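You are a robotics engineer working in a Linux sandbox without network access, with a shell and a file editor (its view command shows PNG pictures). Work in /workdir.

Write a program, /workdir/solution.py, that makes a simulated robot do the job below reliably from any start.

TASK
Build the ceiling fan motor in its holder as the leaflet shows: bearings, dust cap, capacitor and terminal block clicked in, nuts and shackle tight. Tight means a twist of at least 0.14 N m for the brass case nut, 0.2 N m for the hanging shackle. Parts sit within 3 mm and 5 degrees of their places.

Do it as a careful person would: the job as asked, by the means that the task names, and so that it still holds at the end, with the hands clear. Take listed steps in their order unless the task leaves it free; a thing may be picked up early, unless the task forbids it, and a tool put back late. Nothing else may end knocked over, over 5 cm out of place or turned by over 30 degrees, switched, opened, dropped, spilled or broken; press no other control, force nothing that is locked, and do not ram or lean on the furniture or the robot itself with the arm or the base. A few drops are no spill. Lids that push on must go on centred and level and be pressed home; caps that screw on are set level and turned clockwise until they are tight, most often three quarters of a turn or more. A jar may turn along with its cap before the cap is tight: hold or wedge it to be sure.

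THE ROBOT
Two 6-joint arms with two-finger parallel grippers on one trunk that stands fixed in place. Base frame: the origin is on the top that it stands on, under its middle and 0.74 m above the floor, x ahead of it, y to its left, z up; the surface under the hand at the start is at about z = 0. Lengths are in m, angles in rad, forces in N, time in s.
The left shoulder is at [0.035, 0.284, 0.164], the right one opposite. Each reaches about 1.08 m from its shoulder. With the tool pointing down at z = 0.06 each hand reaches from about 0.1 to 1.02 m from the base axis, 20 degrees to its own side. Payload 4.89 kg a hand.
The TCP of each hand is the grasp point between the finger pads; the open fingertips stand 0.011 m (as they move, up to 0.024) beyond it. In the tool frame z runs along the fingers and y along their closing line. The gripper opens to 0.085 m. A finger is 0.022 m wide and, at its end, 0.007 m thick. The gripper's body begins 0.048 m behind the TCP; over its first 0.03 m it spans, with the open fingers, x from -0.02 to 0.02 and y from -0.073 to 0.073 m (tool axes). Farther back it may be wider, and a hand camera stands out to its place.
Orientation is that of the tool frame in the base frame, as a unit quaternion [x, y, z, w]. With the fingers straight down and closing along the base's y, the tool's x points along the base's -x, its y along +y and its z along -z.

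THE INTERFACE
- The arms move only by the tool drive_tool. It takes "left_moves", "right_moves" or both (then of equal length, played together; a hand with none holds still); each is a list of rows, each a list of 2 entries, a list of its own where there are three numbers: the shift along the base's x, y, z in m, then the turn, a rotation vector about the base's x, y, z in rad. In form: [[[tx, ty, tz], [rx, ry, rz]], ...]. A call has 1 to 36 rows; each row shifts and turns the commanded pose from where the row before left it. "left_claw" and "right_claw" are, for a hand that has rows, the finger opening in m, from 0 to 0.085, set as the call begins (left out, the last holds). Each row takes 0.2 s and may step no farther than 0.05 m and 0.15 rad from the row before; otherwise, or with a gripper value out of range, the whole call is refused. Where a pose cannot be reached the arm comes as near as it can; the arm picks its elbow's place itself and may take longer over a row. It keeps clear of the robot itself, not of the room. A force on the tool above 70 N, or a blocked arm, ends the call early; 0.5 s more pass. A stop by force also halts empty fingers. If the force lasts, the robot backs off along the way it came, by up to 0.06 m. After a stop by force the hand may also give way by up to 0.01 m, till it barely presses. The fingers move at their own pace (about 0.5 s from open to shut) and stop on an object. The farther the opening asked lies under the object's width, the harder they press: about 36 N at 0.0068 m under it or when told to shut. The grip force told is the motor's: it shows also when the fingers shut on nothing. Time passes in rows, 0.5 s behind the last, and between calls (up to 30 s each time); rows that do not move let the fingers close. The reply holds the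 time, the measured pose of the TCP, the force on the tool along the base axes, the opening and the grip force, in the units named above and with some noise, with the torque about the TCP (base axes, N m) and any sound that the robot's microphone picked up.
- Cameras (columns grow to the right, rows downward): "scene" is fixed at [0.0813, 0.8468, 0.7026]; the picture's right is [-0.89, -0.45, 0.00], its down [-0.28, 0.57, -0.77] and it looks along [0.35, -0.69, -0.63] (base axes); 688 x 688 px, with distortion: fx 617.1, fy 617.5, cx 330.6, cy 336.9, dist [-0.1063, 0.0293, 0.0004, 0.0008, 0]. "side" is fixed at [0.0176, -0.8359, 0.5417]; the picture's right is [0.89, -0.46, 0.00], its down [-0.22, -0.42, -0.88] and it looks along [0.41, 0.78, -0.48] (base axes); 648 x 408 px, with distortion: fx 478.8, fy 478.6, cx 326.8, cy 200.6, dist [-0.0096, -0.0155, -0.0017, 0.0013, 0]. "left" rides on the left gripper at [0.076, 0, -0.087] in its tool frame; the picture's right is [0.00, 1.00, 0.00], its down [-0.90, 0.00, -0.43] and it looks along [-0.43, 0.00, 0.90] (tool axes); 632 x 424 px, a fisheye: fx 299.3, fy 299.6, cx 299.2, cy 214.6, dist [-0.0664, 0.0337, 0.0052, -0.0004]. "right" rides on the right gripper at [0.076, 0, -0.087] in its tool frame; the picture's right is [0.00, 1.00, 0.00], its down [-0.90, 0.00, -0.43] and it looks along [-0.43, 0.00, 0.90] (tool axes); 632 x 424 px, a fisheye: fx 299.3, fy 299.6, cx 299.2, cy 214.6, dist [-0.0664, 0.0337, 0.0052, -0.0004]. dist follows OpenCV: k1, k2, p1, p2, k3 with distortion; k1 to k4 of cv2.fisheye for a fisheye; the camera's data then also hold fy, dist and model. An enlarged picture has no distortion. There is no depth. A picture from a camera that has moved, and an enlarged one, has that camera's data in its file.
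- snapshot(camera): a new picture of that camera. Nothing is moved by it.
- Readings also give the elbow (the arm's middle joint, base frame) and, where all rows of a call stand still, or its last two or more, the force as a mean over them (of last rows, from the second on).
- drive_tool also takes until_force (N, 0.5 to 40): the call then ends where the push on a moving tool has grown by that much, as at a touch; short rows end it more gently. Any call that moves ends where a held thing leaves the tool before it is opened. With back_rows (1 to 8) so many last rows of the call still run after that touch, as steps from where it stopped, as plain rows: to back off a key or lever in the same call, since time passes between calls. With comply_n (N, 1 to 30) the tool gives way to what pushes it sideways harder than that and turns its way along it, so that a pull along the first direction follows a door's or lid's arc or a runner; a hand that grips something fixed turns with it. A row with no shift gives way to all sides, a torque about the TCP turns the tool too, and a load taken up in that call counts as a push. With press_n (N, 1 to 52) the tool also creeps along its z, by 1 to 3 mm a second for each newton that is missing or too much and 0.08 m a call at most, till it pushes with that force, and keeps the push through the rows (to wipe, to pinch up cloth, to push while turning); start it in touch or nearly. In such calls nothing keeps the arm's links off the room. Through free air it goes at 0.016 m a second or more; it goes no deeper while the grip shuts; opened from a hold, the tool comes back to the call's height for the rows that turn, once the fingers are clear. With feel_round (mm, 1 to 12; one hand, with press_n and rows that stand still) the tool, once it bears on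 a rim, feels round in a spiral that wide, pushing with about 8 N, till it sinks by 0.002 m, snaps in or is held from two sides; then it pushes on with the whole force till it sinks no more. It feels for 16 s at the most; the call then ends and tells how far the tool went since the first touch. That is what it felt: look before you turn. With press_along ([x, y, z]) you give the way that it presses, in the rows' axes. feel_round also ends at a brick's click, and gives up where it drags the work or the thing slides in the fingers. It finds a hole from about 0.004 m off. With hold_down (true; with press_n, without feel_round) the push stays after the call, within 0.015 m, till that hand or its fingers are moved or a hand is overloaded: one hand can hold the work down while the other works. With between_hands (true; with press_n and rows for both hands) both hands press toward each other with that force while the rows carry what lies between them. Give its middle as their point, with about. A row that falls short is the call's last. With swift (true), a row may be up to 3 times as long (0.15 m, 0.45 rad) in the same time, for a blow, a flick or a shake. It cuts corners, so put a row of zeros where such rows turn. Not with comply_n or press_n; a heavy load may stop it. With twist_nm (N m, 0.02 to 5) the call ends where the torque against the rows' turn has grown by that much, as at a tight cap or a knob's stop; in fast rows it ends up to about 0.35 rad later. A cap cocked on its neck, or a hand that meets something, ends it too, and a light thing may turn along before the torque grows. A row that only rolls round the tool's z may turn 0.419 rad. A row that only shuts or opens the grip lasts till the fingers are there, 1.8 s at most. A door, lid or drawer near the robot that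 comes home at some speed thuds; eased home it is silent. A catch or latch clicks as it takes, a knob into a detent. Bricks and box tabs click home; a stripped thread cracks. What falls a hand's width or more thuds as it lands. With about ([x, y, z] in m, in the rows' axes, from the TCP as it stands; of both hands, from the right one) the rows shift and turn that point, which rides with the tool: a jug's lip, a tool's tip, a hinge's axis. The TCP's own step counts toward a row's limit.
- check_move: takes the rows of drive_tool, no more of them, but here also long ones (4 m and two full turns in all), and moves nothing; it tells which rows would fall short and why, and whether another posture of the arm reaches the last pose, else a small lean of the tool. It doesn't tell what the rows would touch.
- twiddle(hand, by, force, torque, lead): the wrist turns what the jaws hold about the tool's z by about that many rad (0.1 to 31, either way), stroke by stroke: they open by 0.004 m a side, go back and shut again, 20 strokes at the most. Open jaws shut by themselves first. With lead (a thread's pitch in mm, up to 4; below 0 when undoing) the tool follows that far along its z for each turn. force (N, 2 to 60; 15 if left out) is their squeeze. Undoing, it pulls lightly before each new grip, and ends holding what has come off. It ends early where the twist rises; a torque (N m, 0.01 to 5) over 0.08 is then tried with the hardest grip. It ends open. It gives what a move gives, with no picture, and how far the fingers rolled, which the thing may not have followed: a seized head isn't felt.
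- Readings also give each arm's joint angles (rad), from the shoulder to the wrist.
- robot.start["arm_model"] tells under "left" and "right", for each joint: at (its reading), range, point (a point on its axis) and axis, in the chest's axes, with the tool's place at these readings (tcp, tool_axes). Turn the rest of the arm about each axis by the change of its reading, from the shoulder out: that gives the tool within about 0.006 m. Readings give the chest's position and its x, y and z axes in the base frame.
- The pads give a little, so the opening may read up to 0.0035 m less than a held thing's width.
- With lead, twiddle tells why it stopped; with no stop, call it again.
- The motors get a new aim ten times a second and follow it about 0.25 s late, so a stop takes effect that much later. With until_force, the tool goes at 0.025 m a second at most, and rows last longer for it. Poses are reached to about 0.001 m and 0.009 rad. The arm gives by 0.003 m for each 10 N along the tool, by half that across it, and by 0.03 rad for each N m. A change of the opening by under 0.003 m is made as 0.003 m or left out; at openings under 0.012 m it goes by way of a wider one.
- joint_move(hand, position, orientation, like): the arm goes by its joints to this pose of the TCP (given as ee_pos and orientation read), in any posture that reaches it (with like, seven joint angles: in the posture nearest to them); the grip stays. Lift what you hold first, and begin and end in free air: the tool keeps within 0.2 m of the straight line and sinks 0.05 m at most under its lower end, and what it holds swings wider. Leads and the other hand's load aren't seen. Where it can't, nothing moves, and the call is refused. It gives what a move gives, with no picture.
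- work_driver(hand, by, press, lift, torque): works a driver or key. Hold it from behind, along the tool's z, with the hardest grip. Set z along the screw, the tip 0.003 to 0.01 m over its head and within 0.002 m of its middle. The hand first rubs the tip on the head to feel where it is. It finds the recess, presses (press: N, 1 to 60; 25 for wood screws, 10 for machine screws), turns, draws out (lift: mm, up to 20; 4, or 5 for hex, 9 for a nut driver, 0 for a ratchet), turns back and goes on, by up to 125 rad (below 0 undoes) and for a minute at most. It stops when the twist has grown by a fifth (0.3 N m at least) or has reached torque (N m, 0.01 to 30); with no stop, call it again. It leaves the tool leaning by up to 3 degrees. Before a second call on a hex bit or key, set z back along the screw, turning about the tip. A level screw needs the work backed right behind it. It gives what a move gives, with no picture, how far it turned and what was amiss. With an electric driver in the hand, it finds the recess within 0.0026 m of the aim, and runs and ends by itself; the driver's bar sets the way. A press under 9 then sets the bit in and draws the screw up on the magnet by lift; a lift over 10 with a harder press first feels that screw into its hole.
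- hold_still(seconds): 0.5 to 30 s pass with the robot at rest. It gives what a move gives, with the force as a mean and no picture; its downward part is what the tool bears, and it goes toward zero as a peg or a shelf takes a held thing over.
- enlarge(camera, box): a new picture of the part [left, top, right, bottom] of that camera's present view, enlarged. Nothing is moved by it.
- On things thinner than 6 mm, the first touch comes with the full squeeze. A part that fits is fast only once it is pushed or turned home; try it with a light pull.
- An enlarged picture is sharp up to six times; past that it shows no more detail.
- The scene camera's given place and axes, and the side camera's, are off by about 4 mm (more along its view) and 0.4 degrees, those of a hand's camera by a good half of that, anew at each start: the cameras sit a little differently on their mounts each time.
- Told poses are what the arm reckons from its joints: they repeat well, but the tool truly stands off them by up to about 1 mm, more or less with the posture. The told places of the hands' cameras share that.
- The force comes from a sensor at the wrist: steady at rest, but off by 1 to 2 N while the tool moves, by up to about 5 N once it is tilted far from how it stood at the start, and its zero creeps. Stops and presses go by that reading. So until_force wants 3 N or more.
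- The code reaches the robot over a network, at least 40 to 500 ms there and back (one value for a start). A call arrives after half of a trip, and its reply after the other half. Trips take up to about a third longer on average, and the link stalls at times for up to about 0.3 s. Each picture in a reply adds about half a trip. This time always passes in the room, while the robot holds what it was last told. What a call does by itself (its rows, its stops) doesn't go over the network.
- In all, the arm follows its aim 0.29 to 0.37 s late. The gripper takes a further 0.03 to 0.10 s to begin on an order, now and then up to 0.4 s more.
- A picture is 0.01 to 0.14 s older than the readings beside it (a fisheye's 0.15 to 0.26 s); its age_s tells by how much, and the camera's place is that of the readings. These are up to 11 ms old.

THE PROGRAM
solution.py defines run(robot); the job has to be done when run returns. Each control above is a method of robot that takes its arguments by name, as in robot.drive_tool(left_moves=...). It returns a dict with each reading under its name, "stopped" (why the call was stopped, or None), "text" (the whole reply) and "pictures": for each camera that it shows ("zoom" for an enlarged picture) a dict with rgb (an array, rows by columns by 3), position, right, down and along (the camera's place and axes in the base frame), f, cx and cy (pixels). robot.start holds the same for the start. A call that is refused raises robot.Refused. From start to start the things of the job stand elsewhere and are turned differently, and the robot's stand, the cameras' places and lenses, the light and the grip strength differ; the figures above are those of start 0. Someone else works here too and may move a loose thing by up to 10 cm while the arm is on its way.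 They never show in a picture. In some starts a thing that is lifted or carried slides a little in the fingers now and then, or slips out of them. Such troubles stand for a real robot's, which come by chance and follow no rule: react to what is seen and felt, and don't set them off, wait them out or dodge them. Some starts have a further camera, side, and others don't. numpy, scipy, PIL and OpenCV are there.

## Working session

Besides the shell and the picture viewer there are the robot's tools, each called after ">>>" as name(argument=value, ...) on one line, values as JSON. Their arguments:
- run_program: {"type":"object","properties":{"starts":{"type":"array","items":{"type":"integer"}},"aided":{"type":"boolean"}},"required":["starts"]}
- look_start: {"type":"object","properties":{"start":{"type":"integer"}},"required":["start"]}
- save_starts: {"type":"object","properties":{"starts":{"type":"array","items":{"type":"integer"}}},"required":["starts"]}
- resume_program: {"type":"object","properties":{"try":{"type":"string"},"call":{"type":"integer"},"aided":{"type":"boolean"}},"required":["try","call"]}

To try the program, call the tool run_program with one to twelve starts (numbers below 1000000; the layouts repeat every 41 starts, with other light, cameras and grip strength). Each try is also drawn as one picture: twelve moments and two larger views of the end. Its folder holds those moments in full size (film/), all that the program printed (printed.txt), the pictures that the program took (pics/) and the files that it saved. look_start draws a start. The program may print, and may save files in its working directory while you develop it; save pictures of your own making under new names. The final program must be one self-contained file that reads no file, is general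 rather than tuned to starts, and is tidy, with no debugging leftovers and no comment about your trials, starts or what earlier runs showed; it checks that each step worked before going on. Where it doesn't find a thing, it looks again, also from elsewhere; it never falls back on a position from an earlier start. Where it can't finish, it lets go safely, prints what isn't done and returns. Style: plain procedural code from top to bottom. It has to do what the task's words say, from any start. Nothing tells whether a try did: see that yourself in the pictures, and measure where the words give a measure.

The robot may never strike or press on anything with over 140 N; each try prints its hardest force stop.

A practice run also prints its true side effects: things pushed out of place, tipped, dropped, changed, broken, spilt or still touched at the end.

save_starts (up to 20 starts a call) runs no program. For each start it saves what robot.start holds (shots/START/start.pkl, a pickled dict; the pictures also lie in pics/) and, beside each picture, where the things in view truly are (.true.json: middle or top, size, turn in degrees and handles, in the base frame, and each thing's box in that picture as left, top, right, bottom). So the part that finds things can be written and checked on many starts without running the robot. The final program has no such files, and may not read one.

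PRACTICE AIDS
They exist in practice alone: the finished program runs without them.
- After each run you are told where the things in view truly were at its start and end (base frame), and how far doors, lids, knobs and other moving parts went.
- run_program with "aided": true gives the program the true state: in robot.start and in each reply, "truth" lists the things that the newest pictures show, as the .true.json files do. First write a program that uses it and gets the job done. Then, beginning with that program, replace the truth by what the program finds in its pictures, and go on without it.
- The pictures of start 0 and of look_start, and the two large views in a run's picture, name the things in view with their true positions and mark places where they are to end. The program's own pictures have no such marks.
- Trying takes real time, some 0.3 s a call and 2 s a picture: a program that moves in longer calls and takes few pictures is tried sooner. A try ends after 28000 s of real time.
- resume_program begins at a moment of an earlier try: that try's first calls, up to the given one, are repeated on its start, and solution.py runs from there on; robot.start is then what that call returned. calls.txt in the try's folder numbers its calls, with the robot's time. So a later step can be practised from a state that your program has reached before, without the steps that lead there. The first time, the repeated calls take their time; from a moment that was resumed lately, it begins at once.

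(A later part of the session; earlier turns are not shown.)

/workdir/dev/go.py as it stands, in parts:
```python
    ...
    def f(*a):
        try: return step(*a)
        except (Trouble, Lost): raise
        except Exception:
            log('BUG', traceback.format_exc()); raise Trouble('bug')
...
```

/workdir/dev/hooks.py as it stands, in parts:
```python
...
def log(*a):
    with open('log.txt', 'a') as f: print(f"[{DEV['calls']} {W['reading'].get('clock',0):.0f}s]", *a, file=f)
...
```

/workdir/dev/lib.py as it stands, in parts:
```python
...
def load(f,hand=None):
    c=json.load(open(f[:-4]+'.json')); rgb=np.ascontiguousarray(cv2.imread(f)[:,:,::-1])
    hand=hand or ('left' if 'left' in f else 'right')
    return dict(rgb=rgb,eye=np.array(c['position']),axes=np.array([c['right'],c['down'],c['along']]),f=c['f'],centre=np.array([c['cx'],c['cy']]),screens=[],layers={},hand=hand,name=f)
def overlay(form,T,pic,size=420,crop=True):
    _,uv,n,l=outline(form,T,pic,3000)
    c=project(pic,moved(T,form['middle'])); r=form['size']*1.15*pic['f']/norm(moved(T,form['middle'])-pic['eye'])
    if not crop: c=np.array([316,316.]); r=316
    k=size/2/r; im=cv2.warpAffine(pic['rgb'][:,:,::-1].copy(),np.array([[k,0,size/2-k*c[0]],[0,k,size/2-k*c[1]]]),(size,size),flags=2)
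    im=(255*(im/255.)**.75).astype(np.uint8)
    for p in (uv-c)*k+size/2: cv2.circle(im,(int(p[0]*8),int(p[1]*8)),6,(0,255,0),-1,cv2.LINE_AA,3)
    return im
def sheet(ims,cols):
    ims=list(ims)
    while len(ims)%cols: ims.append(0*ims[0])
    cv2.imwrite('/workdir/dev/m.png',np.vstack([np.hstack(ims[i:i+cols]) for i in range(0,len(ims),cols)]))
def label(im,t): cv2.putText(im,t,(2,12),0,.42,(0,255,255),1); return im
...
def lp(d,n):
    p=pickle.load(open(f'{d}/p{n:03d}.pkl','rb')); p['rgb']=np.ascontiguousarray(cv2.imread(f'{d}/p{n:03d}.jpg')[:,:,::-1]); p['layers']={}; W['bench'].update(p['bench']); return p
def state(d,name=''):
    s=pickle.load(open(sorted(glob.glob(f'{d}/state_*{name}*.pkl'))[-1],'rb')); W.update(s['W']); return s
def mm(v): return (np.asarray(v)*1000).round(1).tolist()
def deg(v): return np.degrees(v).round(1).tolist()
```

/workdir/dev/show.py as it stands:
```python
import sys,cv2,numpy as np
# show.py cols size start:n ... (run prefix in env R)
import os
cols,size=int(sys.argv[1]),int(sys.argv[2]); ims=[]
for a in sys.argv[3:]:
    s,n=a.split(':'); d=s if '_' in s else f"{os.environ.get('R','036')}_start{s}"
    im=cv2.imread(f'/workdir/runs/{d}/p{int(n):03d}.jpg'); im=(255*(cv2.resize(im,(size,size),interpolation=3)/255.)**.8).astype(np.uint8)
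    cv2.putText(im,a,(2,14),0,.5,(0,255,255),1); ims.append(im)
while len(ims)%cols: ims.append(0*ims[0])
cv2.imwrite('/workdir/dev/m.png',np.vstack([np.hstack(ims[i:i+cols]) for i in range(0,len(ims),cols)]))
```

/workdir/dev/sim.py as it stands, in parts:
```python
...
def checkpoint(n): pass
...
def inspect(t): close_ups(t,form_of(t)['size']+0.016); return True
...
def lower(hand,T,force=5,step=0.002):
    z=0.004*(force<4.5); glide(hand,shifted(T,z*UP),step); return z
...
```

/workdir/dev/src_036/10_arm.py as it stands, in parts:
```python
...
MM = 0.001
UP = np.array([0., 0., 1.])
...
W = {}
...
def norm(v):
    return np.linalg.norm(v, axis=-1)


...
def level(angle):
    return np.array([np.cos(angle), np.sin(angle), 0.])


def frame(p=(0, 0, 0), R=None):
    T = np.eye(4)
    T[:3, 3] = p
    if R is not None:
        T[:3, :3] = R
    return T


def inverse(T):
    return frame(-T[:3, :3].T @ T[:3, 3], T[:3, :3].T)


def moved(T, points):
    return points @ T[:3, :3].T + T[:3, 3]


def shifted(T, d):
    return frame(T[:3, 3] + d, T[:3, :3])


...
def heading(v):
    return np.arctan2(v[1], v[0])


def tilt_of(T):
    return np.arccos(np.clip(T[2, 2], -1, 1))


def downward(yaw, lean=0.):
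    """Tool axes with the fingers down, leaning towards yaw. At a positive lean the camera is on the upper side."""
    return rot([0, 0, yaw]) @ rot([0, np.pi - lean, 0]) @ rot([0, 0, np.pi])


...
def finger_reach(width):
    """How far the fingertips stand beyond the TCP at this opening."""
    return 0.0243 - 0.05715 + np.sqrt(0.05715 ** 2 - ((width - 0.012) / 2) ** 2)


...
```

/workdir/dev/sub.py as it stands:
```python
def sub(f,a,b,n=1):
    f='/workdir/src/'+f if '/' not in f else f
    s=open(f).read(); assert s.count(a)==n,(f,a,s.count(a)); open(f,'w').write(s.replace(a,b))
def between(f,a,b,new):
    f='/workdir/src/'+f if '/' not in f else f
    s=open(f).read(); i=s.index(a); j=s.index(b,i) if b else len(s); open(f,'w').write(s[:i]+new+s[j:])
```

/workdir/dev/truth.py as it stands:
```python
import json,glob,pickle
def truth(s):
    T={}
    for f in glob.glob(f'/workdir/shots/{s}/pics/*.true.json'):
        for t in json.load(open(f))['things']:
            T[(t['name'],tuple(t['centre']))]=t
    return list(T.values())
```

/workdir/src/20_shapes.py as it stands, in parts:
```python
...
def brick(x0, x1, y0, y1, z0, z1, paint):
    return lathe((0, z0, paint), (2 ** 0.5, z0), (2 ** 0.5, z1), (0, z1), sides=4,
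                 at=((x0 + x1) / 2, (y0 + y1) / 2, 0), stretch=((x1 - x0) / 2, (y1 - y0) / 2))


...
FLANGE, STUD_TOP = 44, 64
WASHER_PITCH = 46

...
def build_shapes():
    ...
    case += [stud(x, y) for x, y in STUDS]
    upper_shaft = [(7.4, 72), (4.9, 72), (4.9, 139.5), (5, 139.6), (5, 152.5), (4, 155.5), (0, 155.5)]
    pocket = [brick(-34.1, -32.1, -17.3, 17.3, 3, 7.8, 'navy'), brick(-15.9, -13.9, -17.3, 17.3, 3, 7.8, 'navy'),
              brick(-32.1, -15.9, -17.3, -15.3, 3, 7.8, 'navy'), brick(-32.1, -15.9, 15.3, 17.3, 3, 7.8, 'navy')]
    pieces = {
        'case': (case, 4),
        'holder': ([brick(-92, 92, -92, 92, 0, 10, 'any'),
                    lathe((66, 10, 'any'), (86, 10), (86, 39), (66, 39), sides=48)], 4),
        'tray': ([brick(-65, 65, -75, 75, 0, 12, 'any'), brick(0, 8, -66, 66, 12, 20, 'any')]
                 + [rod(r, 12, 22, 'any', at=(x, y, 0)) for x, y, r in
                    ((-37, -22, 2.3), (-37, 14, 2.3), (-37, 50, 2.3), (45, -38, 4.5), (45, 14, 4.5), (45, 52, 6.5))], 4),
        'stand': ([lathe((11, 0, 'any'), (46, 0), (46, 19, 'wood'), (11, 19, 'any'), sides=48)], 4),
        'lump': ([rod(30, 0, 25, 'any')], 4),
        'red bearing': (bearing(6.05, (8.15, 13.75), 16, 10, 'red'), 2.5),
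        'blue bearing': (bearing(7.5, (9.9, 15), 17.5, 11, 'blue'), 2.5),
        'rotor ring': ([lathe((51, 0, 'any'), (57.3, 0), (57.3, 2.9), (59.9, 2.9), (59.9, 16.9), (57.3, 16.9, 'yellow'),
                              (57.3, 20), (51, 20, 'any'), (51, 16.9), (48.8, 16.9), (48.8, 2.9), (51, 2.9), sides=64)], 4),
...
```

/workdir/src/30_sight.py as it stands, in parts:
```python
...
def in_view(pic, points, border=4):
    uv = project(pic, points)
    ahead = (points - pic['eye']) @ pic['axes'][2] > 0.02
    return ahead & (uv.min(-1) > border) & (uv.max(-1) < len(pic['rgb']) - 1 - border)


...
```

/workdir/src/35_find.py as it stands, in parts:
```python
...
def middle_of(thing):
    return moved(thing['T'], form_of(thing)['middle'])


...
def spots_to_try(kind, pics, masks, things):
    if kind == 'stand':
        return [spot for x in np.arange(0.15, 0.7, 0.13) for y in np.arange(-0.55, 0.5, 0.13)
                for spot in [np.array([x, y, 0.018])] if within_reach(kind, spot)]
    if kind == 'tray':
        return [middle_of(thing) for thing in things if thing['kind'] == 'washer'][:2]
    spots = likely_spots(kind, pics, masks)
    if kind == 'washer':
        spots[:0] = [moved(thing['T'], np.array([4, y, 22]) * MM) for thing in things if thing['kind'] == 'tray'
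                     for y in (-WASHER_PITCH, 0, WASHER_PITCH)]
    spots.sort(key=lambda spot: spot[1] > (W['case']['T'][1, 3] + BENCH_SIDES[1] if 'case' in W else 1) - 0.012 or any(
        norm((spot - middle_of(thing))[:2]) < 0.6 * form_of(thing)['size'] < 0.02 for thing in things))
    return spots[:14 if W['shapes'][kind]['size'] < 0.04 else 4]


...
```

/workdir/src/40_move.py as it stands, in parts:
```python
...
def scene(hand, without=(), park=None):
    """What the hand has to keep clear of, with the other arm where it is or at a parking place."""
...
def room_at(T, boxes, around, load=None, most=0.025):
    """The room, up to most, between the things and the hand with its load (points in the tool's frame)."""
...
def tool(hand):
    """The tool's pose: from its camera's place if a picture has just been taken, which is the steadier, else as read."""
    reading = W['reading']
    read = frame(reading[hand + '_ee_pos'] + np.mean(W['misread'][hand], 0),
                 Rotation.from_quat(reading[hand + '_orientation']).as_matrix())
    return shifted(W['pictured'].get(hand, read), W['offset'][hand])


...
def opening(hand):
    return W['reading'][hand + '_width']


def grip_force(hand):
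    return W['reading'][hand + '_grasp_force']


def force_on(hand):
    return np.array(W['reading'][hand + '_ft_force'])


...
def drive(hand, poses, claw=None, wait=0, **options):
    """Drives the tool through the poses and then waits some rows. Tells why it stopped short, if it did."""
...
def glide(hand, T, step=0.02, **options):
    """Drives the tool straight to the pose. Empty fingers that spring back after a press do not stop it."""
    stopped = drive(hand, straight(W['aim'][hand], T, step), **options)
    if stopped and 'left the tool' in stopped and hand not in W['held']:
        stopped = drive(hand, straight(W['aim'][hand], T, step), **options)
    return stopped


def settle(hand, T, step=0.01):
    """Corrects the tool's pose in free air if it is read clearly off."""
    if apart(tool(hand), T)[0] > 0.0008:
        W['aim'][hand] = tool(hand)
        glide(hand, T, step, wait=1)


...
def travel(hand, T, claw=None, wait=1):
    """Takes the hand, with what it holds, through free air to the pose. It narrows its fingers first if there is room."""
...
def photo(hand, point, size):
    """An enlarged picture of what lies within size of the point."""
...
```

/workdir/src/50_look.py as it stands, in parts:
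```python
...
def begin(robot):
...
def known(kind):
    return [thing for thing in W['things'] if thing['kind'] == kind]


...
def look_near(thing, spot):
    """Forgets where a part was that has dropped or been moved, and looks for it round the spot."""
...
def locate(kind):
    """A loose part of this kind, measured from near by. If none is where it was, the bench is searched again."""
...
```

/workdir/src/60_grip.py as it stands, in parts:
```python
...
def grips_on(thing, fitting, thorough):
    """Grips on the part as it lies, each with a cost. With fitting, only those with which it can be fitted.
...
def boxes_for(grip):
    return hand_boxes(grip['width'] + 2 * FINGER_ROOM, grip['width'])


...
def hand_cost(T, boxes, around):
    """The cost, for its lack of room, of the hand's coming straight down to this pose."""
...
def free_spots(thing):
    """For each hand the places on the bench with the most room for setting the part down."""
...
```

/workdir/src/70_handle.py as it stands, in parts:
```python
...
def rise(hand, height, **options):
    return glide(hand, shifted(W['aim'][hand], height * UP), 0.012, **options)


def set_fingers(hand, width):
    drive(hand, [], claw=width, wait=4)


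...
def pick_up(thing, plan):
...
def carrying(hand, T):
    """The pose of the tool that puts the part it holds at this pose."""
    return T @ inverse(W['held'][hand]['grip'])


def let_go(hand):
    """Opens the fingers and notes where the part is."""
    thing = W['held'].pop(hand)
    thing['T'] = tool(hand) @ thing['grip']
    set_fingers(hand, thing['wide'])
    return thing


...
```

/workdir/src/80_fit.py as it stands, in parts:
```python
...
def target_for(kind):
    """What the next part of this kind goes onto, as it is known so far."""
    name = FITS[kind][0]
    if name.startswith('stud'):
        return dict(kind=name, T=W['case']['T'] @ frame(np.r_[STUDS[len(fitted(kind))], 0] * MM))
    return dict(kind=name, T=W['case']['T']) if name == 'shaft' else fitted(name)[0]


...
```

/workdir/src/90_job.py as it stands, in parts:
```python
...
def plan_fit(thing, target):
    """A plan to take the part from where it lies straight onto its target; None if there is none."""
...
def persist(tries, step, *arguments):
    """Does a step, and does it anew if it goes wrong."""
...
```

View /workdir/dev/m.png

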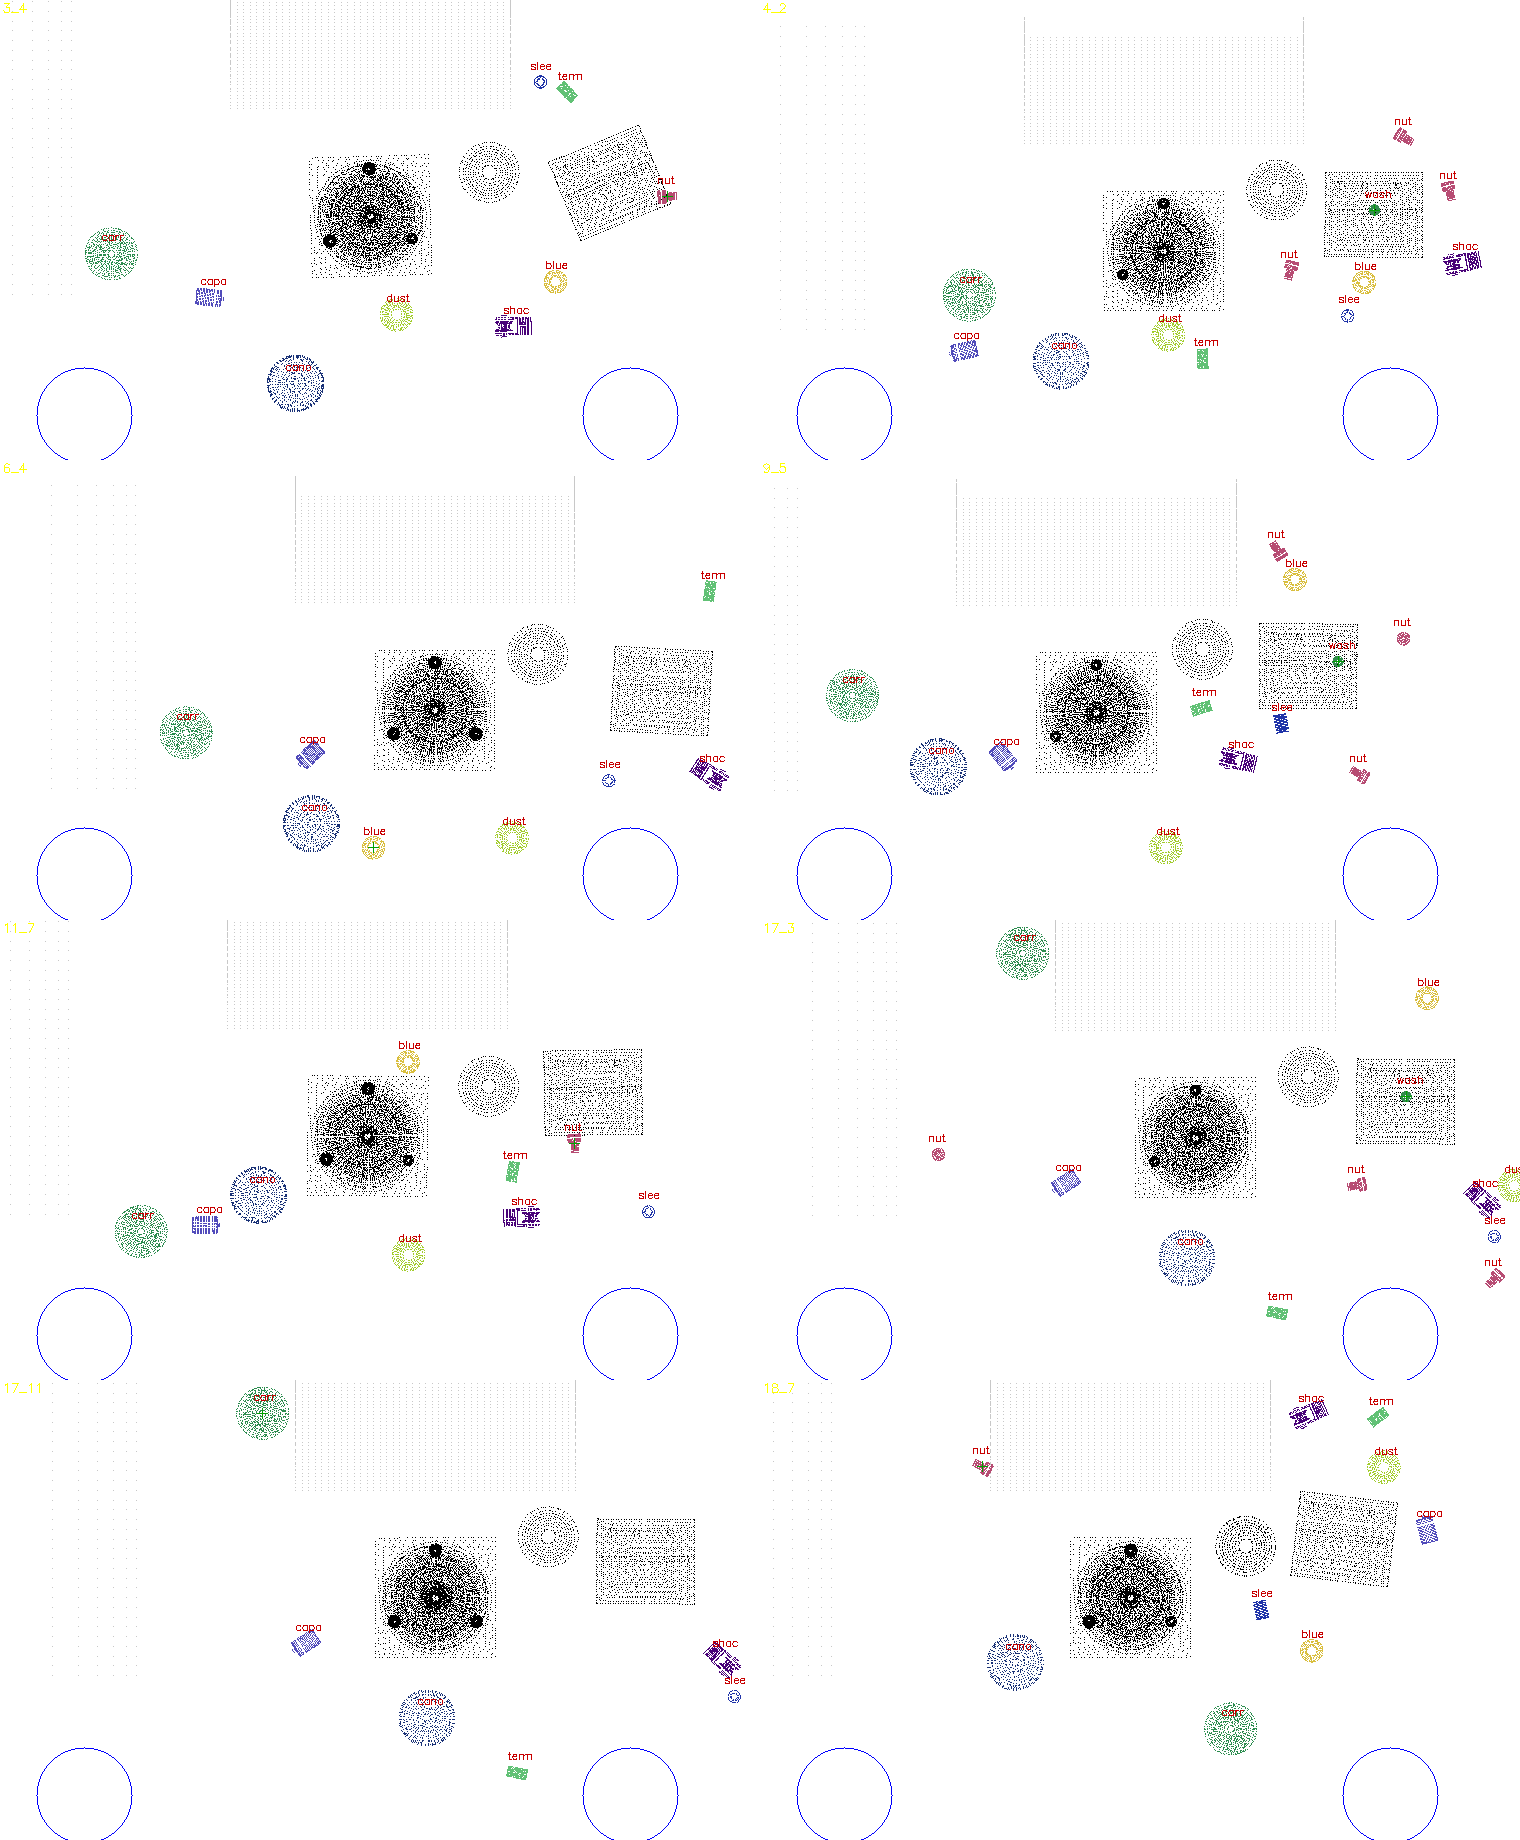

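```bash
cd /workdir && cat > dev/t27.py <<'EOF'
exec(open('/workdir/dev/lib.py').read())
ims=[]
for s in map(int,sys.argv[1:]):
    d=f'/workdir/runs/036_start{s}'; state(d,'survey'); tray=known('tray')[0]
    pics=[lp(d,int(f[-7:-4])) for f in sorted(glob.glob(d+'/p0[012]*.pkl'))]
    pics=[p for p in pics if p['eye'][2]>.33 and in_view(p,middle_of(tray))]
    p=min(pics,key=lambda p:norm((p['eye']-middle_of(tray))[:2]))
    ims.append(label(overlay(SH['tray'],tray['T'],p,480),f"{s} {tray['score']:.2f}"))
    print(s,mm(tray['T'][:3,3]),deg(heading(tray['T'][:3,0])),[mm(moved(inverse(tray['T']),middle_of(t))) for t in known('washer')])
sheet(ims,3)
EOF
python3 dev/t27.py 3 4 9 11 7 2
```

```text
3 [420.3, -389.0, -0.4] 22.1 [[3.0, -46.2, 20.8], [2.8, -0.2, 21.3], [2.5, 46.1, 21.0]]Traceback (most recent call last):
  File "/workdir/dev/t27.py", line 4, in <module>
    d=f'/workdir/runs/036_start{s}'; state(d,'survey'); tray=known('tray')[0]
                                     ~~~~~^^^^^^^^^^^^
  File "<string>", line 29, in state
IndexError: list index out of range
```

View /workdir/dev/m.png

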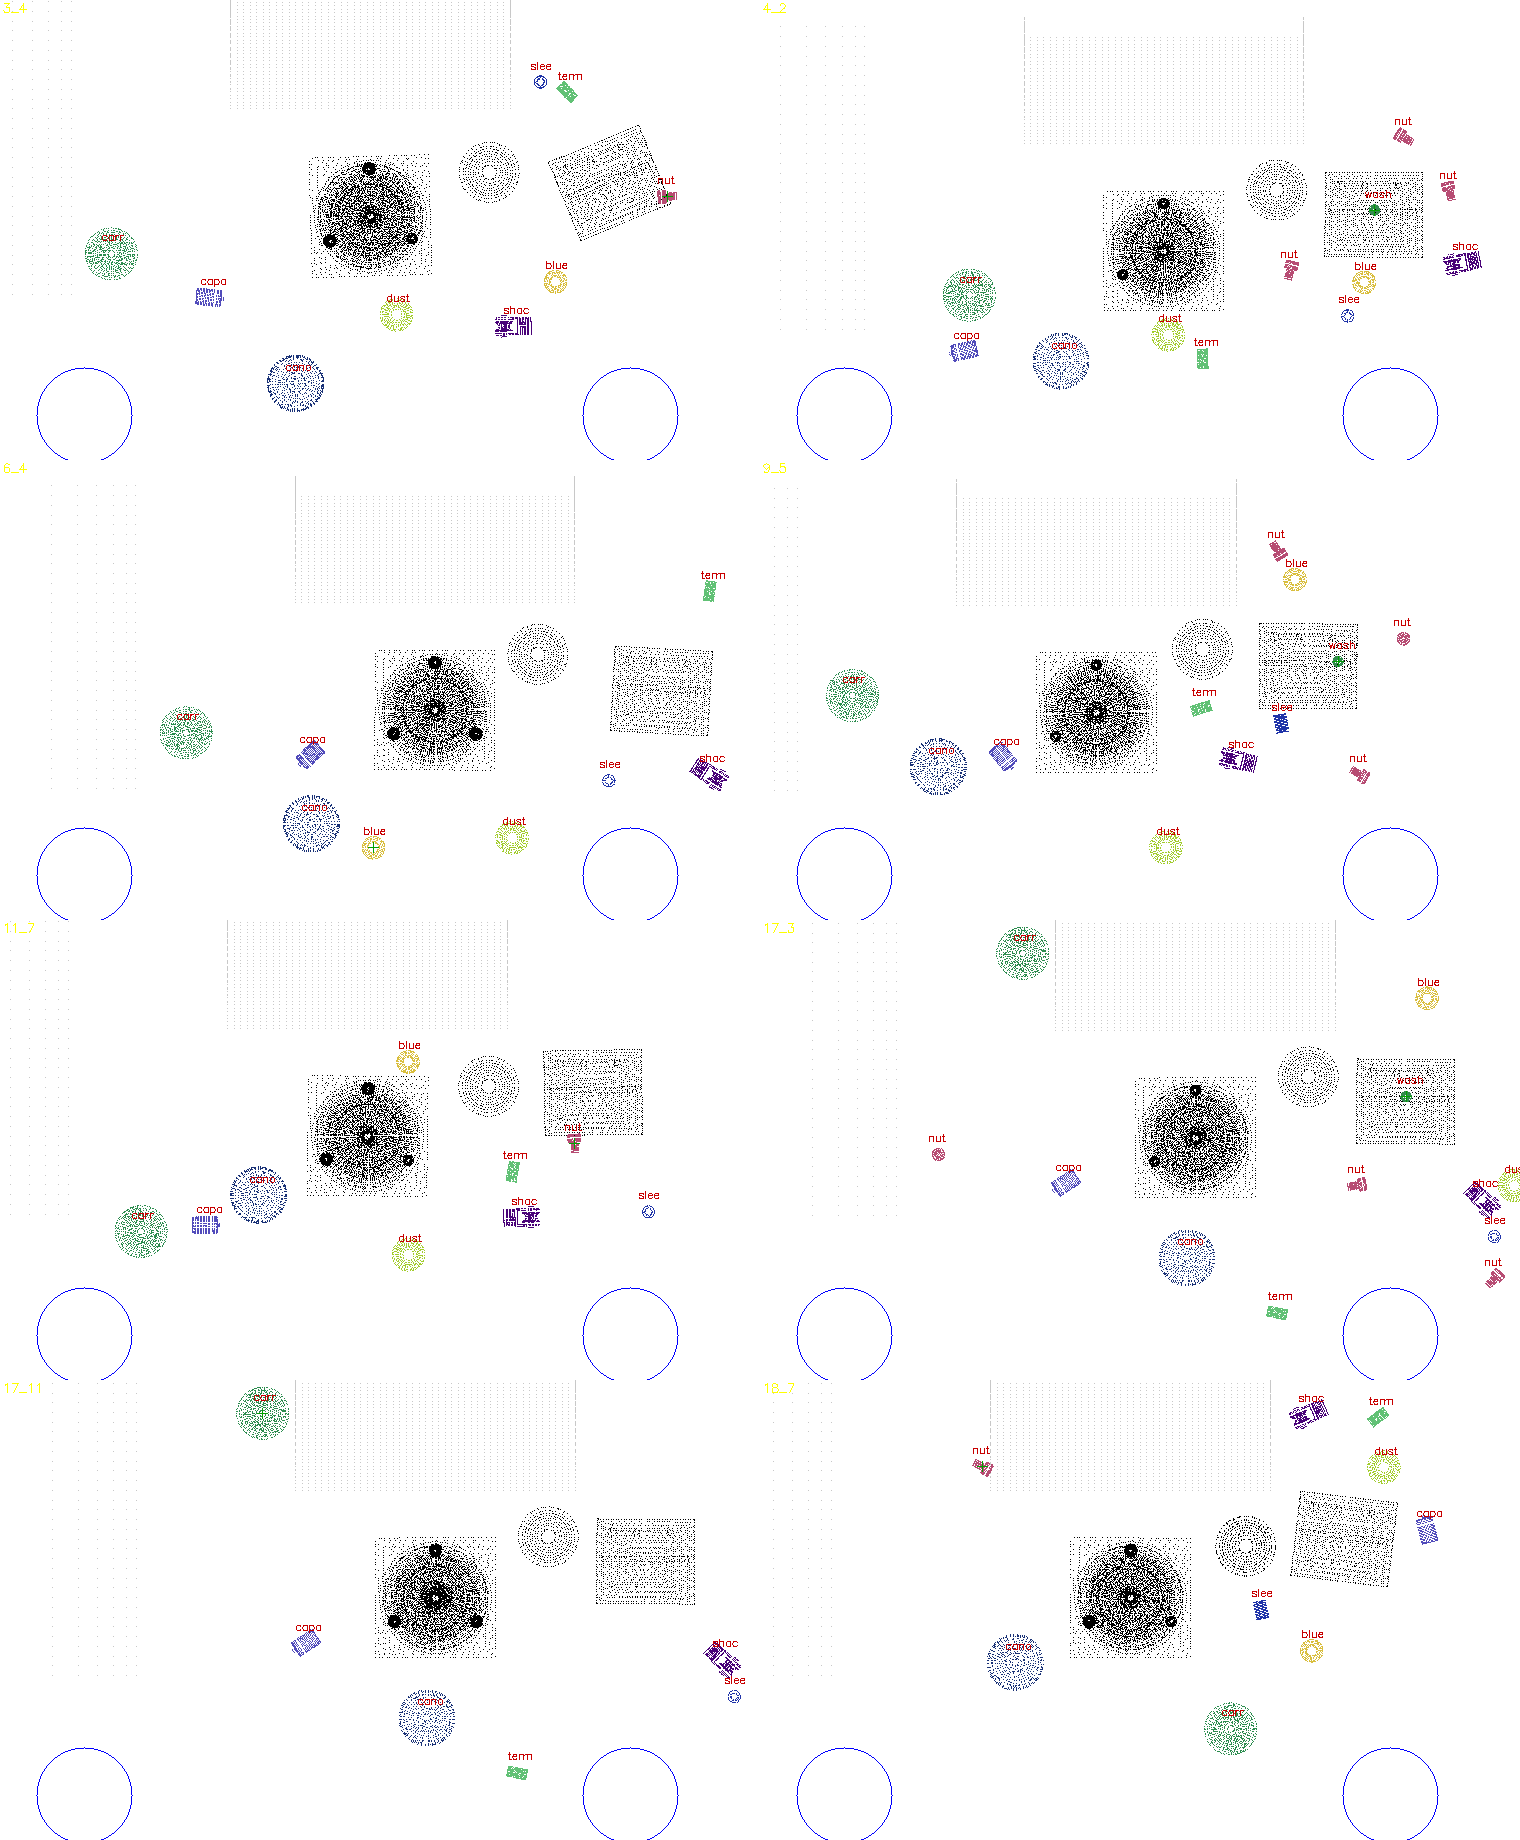

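```bash
cd /workdir && ls runs/036_start*/state_*survey* | cut -d/ -f2 | tr '\n' ' '; sed -i 's/,p,480)/,p,400)/' dev/t27.py; python3 dev/t27.py 3 11 7 2 12 1
```

```text
036_start1 036_start11 036_start12 036_start2 036_start3 036_start7 3 [420.3, -389.0, -0.4] 22.1 [[3.0, -46.2, 20.8], [2.8, -0.2, 21.3], [2.5, 46.1, 21.0]]
11 [437.0, -364.9, -0.4] 0.8 [[3.0, -46.1, 21.0], [3.1, -0.0, 21.3], [3.0, 46.3, 20.6]]
7 [431.1, -353.8, -0.5] 3.3 [[3.5, 45.6, 21.0], [3.1, -46.2, 20.7], [3.1, -0.2, 21.4]]
2 [431.2, -341.4, -0.4] 0.5 [[4.0, 46.2, 21.3], [3.0, -45.9, 21.1], [3.1, 0.1, 21.3]]
12 [435.7, -355.5, -0.3] -0.2 [[2.2, 46.2, 20.6], [3.1, -46.1, 20.7], [3.2, -0.0, 21.2]]
1 [424.4, -354.8, -0.2] 0.9 [[3.4, 45.8, 21.3], [3.4, -46.1, 20.7], [3.5, -0.1, 21.0]]
```

View /workdir/dev/m.png

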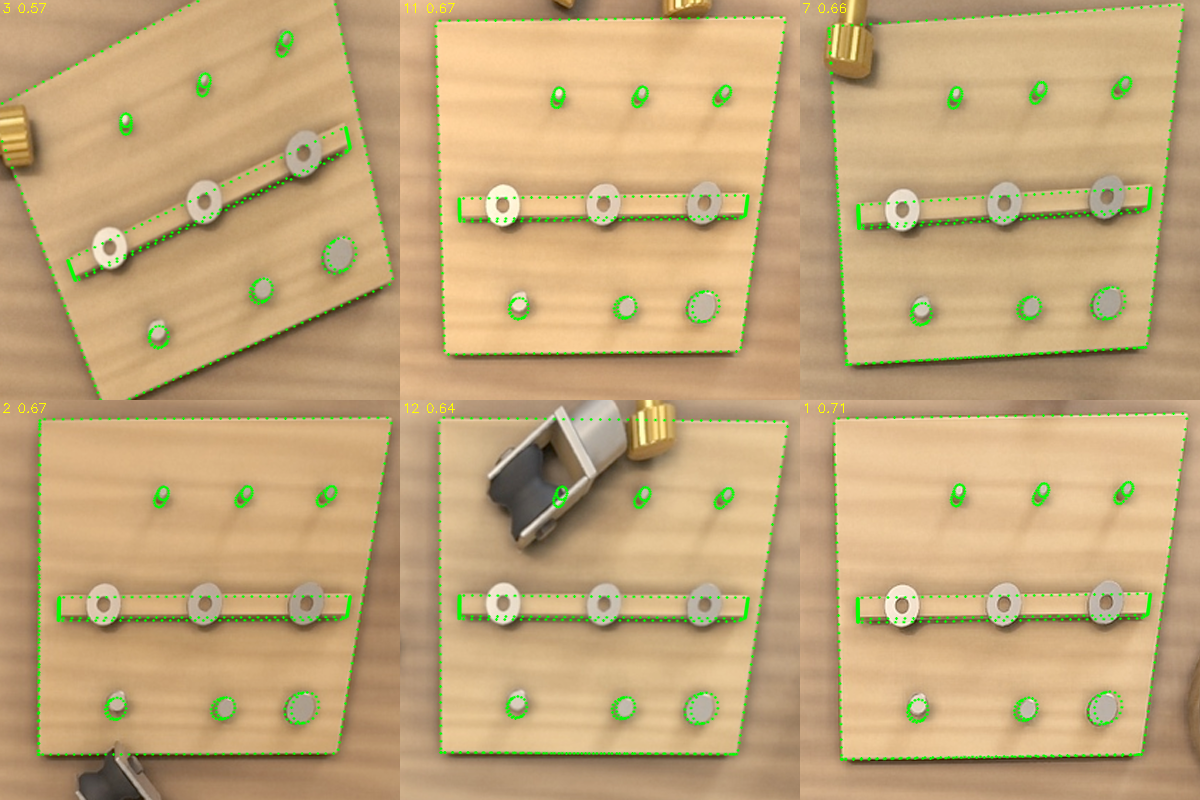

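```bash
cd /workdir && cat > dev/t28.py <<'EOF'
exec(open('/workdir/dev/lib.py').read())
for f in sys.argv[1:]:
    s=pickle.load(open(f'/tmp/stuck_{f}.pkl','rb')); W.update(s['W']); S=s['S']
    t=[t for t in W['things'] if t.get('loose') and t['kind']==S['part']][0]
    tray=known('tray')[0]; print(f,mm(moved(inverse(tray['T']),middle_of(t))),mm(tray['T'][:3,3]),deg(tilt_of(tray['T'])))
    around=scene('right',[t],0); gs=grips_on(t,True,False)
    cs=[hand_cost(g['T']@g['G'],boxes_for(g),around) for g in gs]; print(len(gs),np.round(sorted(cs)[:5],2), mm(max(room_at(g['T']@g['G'],boxes_for(g),around) for g in gs)))
    print(sorted(set(round((g['T']@g['G'])[2,3]*1000,1) for g in gs)))
EOF
python3 dev/t28.py 4_2 9_5 17_3
```

```text
4_2 [7.3, -0.8, 21.2] [369.5, -394.3, -0.4] 0.3
96 [inf inf inf inf inf] 0.6000000238418579
[np.float64(39.8), np.float64(41.2), np.float64(41.3), np.float64(41.9)]
9_5 [7.6, -46.3, 21.1] [382.8, -293.4, -1.0] 0.9
96 [inf inf inf inf inf] 0.4000000059604645
[np.float64(39.8), np.float64(41.2), np.float64(41.3), np.float64(41.9)]
17_3 [7.3, -0.8, 21.2] [420.7, -443.2, 0.9] 0.3
96 [inf inf inf inf inf] 0.6000000238418579
[np.float64(41.1), np.float64(42.5), np.float64(42.6), np.float64(43.2)]
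```

```bash
cd /workdir && grep -h "TROUBLE" runs/036_start*/log.txt | sed 's/^[^]]*] //' | sort | uniq -c | sort -rn | head -40; cat build.sh; cat src/30_sight.py | head -5 >/dev/null
```

```text
     16 TROUBLE no clear way for the left hand
     13 TROUBLE the fingers met something at the nut
      9 TROUBLE the place for the nut cannot be made out
      8 TROUBLE the place for the dust cap cannot be made out
      5 TROUBLE no clear way for the right hand
      4 TROUBLE the shackle has been moved
      4 TROUBLE the place for the carrier plate cannot be made out
      4 TROUBLE the fingers met something at the spacer
      3 TROUBLE the terminal block does not click in
      2 TROUBLE the place for the blue bearing cannot be made out
      1 TROUBLE the rotor ring has left the fingers
      1 TROUBLE the right hand stopped on its way: stopped in row 8 (right hand): the held thing left the tool; the commanded pose is now the measured one
      1 TROUBLE the right hand stopped on its way: stopped in row 4 (right hand): the held thing left the tool; the commanded pose is now the measured one
      1 TROUBLE the place for the sleeve cannot be made out
      1 TROUBLE the nut has left the fingers
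      1 TROUBLE the nut has been moved
      1 TROUBLE the left hand stopped on its way: None
      1 TROUBLE the fingers missed the sleeve
      1 TROUBLE the capacitor does not click in
      1 TROUBLE the canopy has left the fingers
      1 TROUBLE the blue bearing has been moved
      1 TROUBLE the blue bearing does not go in
      1 TROUBLE drive_tool was refused: row 1 steps farther than a row can; nothing moved
#!/bin/bash
# build.sh            -> final solution.py ; build.sh dev/x.py -> dev build with hooks and that file appended
cd /workdir
if [ -z "$1" ]; then cat src/*.py > solution.py; else cat src/*.py dev/hooks.py "$@" > solution.py; fi
python3 -m py_compile solution.py && wc -l solution.py
```

```bash
cd /workdir && python3 - <<'EOF'
exec(open('/workdir/dev/sub.py').read())
sub('20_shapes.py',"brick(0, 8, -66, 66, 12, 20, 'any')","brick(-0.3, 6.7, -66, 66, 12, 20, 'any')")
sub('35_find.py',"np.array([4, y, 22]) * MM","np.array([RAIL, y, 22]) * MM")
sub('20_shapes.py',"WASHER_PITCH = 46","RAIL, WASHER_PITCH = 3.2, 46")
EOF
cat > dev/e20.py <<'EOF'
def run(robot):
  try:
    begin(robot); persist(3, survey); checkpoint('survey')
    s = int(os.getcwd().split('_start')[-1])
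    thing = locate('washer'); plan = plan_fit(thing, target_for('washer')); hand = plan['hand']
    pick_up(thing, plan)
    spot = free_spots(thing)[hand][0][1]
    def drop():
        T = frame(spot + 0.03 * UP, (tool(hand) @ thing['grip'])[:3, :3]); travel(hand, carrying(hand, T))
        lower(hand, shifted(W['aim'][hand], -0.04 * UP), 4, 0.002); rise(hand, 0.0015); let_go(hand); rise(hand, 0.04)
    drop(); checkpoint('dropped')
    tries = {0: [(0, .0003, 0, (.0175, .0135)), (0, 0, 6, (.0175, .0135)), (0, 0, 0, (.0175, .0135)), (0, -.001, 0, (.0175, .0135, 0))],
             2: [(30, .0003, 0, (.0175, .0135)), (30, 0, 6, (.0175, .0135)), (15, 0, 0, (.0175, .0135)), (50, 0, 0, (.0175, .0135))]}[s]
    for lean, up, press, claws in tries:
        look_near(thing, spot); thing = min(known('washer'), key=lambda t: norm(middle_of(t) - spot))
        ok = inspect(thing); log('TRY', lean, up, press, claws, ok, round(thing['score'], 2), mm(middle_of(thing)), deg(tilt_of(thing['T'])))
        R = downward(np.pi, np.radians(lean)); c = middle_of(thing) * (1, 1, 0)
        T = frame(c - R @ (-0.011 if lean else 0, 0, finger_reach(0.016)) + (level(np.pi) * -0.002 if lean else 0), R)
        if lean and (T[:3, 3] + R @ (0.011, 0, finger_reach(0.016)))[2] < -1e-4: log('wrong corner')
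        travel(hand, shifted(T, 0.02 * UP), claw=0.02, wait=2)
        glide(hand, shifted(T, 0.005 * UP)); settle(hand, shifted(T, 0.005 * UP))
        z = lower(hand, shifted(T, -0.004 * UP), 4, 0.0005) - 0.004; drive(hand, [], wait=3)
        log('touch', mm(z), mm((tool(hand) - T)[:3, 3]), force_on(hand))
        if up: rise(hand, up, wait=2)
        log('ready', mm((tool(hand) - T)[:3, 3]), force_on(hand))
        for claw in claws:
            if press: drive(hand, [], claw=claw, wait=5, press_n=press, press_along=[0, 0, -1])
            else: set_fingers(hand, claw)
            log('closed', mm(claw), mm(opening(hand)), grip_force(hand), mm((tool(hand) - T)[:3, 3]), force_on(hand))
        photo(hand, c, 0.02)
        rise(hand, 0.045, wait=2); p = photo(hand, c + 0.045 * UP, 0.02)
        log('lifted', p['name'], mm(opening(hand)), grip_force(hand))
        if opening(hand) > 0.0143:
            rise(hand, 0.1); rise(hand, -0.1, wait=2); log('shaken', mm(opening(hand)), grip_force(hand))
            lower(hand, T, 4, 0.002)
        set_fingers(hand, 0.024); rise(hand, 0.04)
  except Exception: log('FATAL', traceback.format_exc())
EOF
./build.sh dev/e20.py
```

```text
2348 solution.py
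```

>>> run_program(starts=[0,2])

```text
start 0: the program ran to its end; ended at 343 s after 137 calls; force stops 0; side effects: none; picture: runs/037_start0/film.png
truly, at the start (base frame, m): bright rotor ring middle [0.621, 0.421, 0.01], turned 5.0 degrees; rewound stator middle [0.441, -0.148, 0.082], turned -69.0 degrees; brass spacer middle [0.227, -0.244, 0.007], turned -83.0 degrees; small copper-brown cover middle [0.44, 0.23, 0.019], turned -90.0 degrees; case washer middle [0.438, -0.259, 0.021], turned -90.0 degrees; case washer middle [0.438, -0.305, 0.021], turned -90.0 degrees; case washer middle [0.438, -0.351, 0.021], turned -90.0 degrees; blue carrier plate middle [0.204, 0.397, 0.014], turned -13.0 degrees; black rubber sleeve middle [0.301, -0.342, 0.014], turned -51.0 degrees; copper-brown canopy middle [0.176, 0.147, 0.034], turned 104.0 degrees; red-sealed bearing middle [0.184, -0.294, 0.005], turned 33.0 degrees; brass case nut middle [0.214, 0.016, 0.01], turned 49.0 degrees; brass case nut middle [0.238, -0.057, 0.01], turned 30.0 degrees; brass case nut middle [0.23, -0.382, 0.01], turned 114.0 degrees; blue-sealed bearing middle [0.261, -0.148, 0.006], turned -2.0 degrees; steel dust cap middle [0.548, -0.386, 0.006], turned 168.0 degrees
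truly, at the end (base frame, m): bright rotor ring middle [0.621, 0.421, 0.01], turned 5.0 degrees; rewound stator middle [0.441, -0.148, 0.082], turned -69.0 degrees; brass spacer middle [0.227, -0.244, 0.007], turned -83.0 degrees; small copper-brown cover middle [0.44, 0.23, 0.019], turned -90.0 degrees; case washer middle [0.607, -0.289, 0.001], turned -103.0 degrees; case washer middle [0.438, -0.305, 0.021], turned -90.0 degrees; case washer middle [0.438, -0.351, 0.021], turned -90.0 degrees; blue carrier plate middle [0.204, 0.397, 0.014], turned -13.0 degrees; black rubber sleeve middle [0.301, -0.342, 0.014], turned -51.0 degrees; copper-brown canopy middle [0.176, 0.147, 0.034], turned 104.0 degrees; red-sealed bearing middle [0.184, -0.294, 0.005], turned 33.0 degrees; brass case nut middle [0.214, 0.016, 0.01], turned 49.0 degrees; brass case nut middle [0.238, -0.057, 0.01], turned 30.0 degrees; brass case nut middle [0.23, -0.382, 0.01], turned 114.0 degrees; blue-sealed bearing middle [0.261, -0.148, 0.006], turned -2.0 degrees; steel dust cap middle [0.548, -0.386, 0.006], turned 168.0 degrees

start 2: the program ran to its end; ended at 339 s after 138 calls; force stops 0; side effects: none; picture: runs/037_start2/film.png
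truly, at the start (base frame, m): bright rotor ring middle [0.592, 0.391, 0.01], turned 19.0 degrees; rewound stator middle [0.395, -0.197, 0.082], turned -91.0 degrees; brass spacer middle [0.151, -0.223, 0.01], turned -53.0 degrees; small copper-brown cover middle [0.401, 0.198, 0.019], turned -103.0 degrees; case washer middle [0.435, -0.295, 0.021], turned -90.0 degrees; case washer middle [0.435, -0.341, 0.021], turned -90.0 degrees; case washer middle [0.435, -0.387, 0.021], turned -90.0 degrees; blue carrier plate middle [0.444, 0.365, 0.014], turned -161.0 degrees; black rubber sleeve middle [0.567, -0.337, 0.014], turned -31.0 degrees; copper-brown canopy middle [0.15, 0.023, 0.034], turned -16.0 degrees; red-sealed bearing middle [0.484, 0.022, 0.005], turned -47.0 degrees; brass case nut middle [0.112, -0.17, 0.01], turned -14.0 degrees; brass case nut middle [0.244, -0.052, 0.01], turned 119.0 degrees; brass case nut middle [0.313, -0.272, 0.01], turned -32.0 degrees; blue-sealed bearing middle [0.157, -0.143, 0.006], turned 17.0 degrees; steel dust cap middle [0.118, -0.25, 0.006], turned -179.0 degrees
truly, at the end (base frame, m): bright rotor ring middle [0.592, 0.391, 0.01], turned 19.0 degrees; rewound stator middle [0.395, -0.197, 0.082], turned -91.0 degrees; brass spacer middle [0.151, -0.223, 0.01], turned -53.0 degrees; small copper-brown cover middle [0.401, 0.198, 0.019], turned -103.0 degrees; case washer middle [0.439, -0.485, 0.001], turned -89.0 degrees; case washer middle [0.435, -0.341, 0.021], turned -90.0 degrees; case washer middle [0.435, -0.387, 0.021], turned -90.0 degrees; blue carrier plate middle [0.444, 0.365, 0.014], turned -161.0 degrees; black rubber sleeve middle [0.567, -0.337, 0.014], turned -31.0 degrees; copper-brown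 canopy middle [0.15, 0.023, 0.034], turned -16.0 degrees; red-sealed bearing middle [0.484, 0.022, 0.005], turned -47.0 degrees; brass case nut middle [0.112, -0.17, 0.01], turned -14.0 degrees; brass case nut middle [0.244, -0.052, 0.01], turned 119.0 degrees; brass case nut middle [0.313, -0.272, 0.01], turned -32.0 degrees; blue-sealed bearing middle [0.157, -0.143, 0.006], turned 17.0 degrees; steel dust cap middle [0.118, -0.25, 0.006], turned -179.0 degrees
```

```bash
cd /workdir && for s in 0 2; do echo == $s; grep -v "drive_tool\|checkpoint" runs/037_start$s/log.txt | cut -c1-200; done
```

```text
== 0
[56 175s] hover washer p025 [0.84 0.84] here [-0.2, 0.6, 0.1] [0.1, 0.0, 0.1] best [-0.2, 0.6, 0.1]
[59 183s] gripped [0.2, 0.6, -0.2] width 15.6 16.0 17.1 [0.  0.6 0.6]
[67 201s] found near washer 0.88 [605.4, -290.8, 0.8]
[71 209s] TRY 0 0.0003 0 (0.0175, 0.0135) True 0.91 [605.4, -291.0, 1.0] 0.0
[75 222s] touch -0.5 [-0.1, -0.3, -0.5] [-0.1  0.4  0.9]
[76 224s] ready [-0.1, -0.3, -0.5] [0.  0.2 0.7]
[77 226s] closed 17.5 17.2 0.0 [-0.1, -0.3, -0.5] [0.  0.4 0.8]
[78 227s] closed 13.5 13.3 0.0 [0.1, 0.1, 1.2] [-0.7  0.   5.4]
[81 230s] lifted p030 13.3 0.2
[85 237s] found near washer 0.89 [605.8, -288.0, 0.8]
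[89 245s] TRY 0 0 6 (0.0175, 0.0135) True 0.91 [605.8, -288.4, 1.0] 0.0
[93 258s] touch -0.7 [-0.3, 0.1, -0.7] [0.1 0.2 1.1]
[93 258s] ready [-0.3, 0.1, -0.7] [0.1 0.2 1.1]
[94 260s] closed 17.5 17.9 0.0 [0.2, -0.1, -0.6] [-1.3  0.2  5.4]
[95 262s] closed 13.5 13.7 0.0 [0.7, -0.4, 1.3] [ 0.4 -0.1  0.9]
[98 265s] lifted p035 13.7 0.0
[102 272s] found near washer 0.89 [606.4, -289.2, 0.8]
[106 280s] TRY 0 0 0 (0.0175, 0.0135) True 0.91 [606.3, -289.5, 1.0] 0.0
[110 293s] touch -0.6 [0.0, -0.2, -0.6] [-0.3  0.2  0.7]
[110 293s] ready [0.0, -0.2, -0.6] [-0.3  0.2  0.7]
[111 295s] closed 17.5 16.8 0.1 [0.0, -0.2, -0.5] [-0.4  0.5  0.4]
[112 297s] closed 13.5 13.7 0.4 [0.6, -0.6, 1.0] [-1.1  0.2  4.2]
[115 300s] lifted p040 13.7 0.0
[119 307s] found near washer 0.88 [606.6, -289.8, 0.8]
[123 315s] TRY 0 -0.001 0 (0.0175, 0.0135, 0) True 0.91 [606.4, -290.1, 1.0] 0.0
[127 327s] touch -0.6 [-0.1, -0.1, -0.6] [0.2 0.5 1. ]
[128 329s] ready [-0.1, -0.1, -0.7] [-0.4  0.3  3.3]
[129 331s] closed 17.5 17.5 0.4 [-0.1, 0.2, -0.6] [-0.5  1.3  3.8]
[130 333s] closed 13.5 12.9 0.0 [0.1, -0.1, 1.3] [-0.2  0.1  1.4]
[131 335s] closed 0 0.0 28.2 [0.1, -0.1, 1.3] [-0.2  0.3  0.5]
[135 339s] lifted p045 0.0 28.2
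== 2
[56 174s] hover washer p025 [0.84 0.84] here [-0.5, 0.6, 0.1] [0.1, -0.0, -0.0] best [-0.5, 0.6, 0.1]
[59 182s] gripped [-0.2, 0.1, 0.1] width 16.0 16.0 20.1 [ 0.1 -0.7  0.1]
[67 200s] found near washer 0.91 [440.6, -484.7, 0.8]
[71 207s] TRY 30 0.0003 0 (0.0175, 0.0135) True 0.93 [440.8, -484.9, 0.6] 4.4
[75 218s] touch -0.6 [-0.5, -0.3, -0.6] [0.  0.3 0. ]
[76 219s] ready [-0.5, -0.3, -0.6] [ 0.4  0.4 -0.5]
[77 221s] closed 17.5 16.8 0.1 [-0.5, -0.3, -0.5] [ 0.2  0.3 -0.2]
[78 223s] closed 13.5 13.9 0.1 [-0.4, -0.3, -0.3] [-0.3 -0.3  0.7]
[81 226s] lifted p030 13.9 0.1
[85 233s] found near washer 0.91 [440.4, -485.0, 0.8]
[89 239s] TRY 30 0 6 (0.0175, 0.0135) True 0.93 [440.5, -485.0, 1.0] 0.0
[93 250s] touch -0.4 [0.3, -0.2, -0.4] [0.5 1.6 0.4]
[93 250s] ready [0.3, -0.2, -0.4] [0.5 1.6 0.4]
[94 252s] closed 17.5 16.8 0.1 [0.4, -0.2, -0.4] [-0.7  1.7  6.1]
[95 254s] closed 13.5 13.3 2.7 [0.8, -0.3, -0.3] [0.2 1.6 6.1]
[98 257s] lifted p035 14.8 0.0
[100 264s] shaken 14.8 0.1
[105 277s] found near washer 0.9 [439.5, -485.6, 0.7]
[109 284s] TRY 15 0 0 (0.0175, 0.0135) True 0.93 [439.6, -485.4, 0.9] 4.4
[114 296s] touch -0.3 [-0.4, 0.7, -0.3] [0.2 0.4 0.2]
[114 296s] ready [-0.4, 0.7, -0.3] [0.2 0.4 0.2]
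[115 298s] closed 17.5 17.2 0.2 [-0.3, 0.8, -0.2] [0.1 0.  0.3]
[116 299s] closed 13.5 13.6 1.2 [0.1, 0.7, 0.3] [0.3 0.9 2.9]
[119 302s] lifted p040 13.3 0.0
[123 310s] found near washer 0.91 [439.3, -484.5, 0.8]
[127 316s] TRY 50 0 0 (0.0175, 0.0135) True 0.93 [439.2, -484.7, 1.0] 0.0
[131 328s] touch -0.2 [0.0, -0.5, -0.2] [1.3 1.7 0.3]
[131 328s] ready [0.0, -0.5, -0.2] [1.3 1.7 0.3]
[132 329s] closed 17.5 17.2 0.1 [0.0, -0.5, -0.2] [0.6 1.8 0. ]
[133 331s] closed 13.5 13.3 0.1 [0.0, -0.5, -0.1] [0.9 1.6 0. ]
[136 334s] lifted p045 13.3 0.1
```

```bash
cd /workdir && R=037 python3 dev/show.py 3 420 0:29 0:34 0:30 2:29 2:34 2:44
```

```text
(no output)
```

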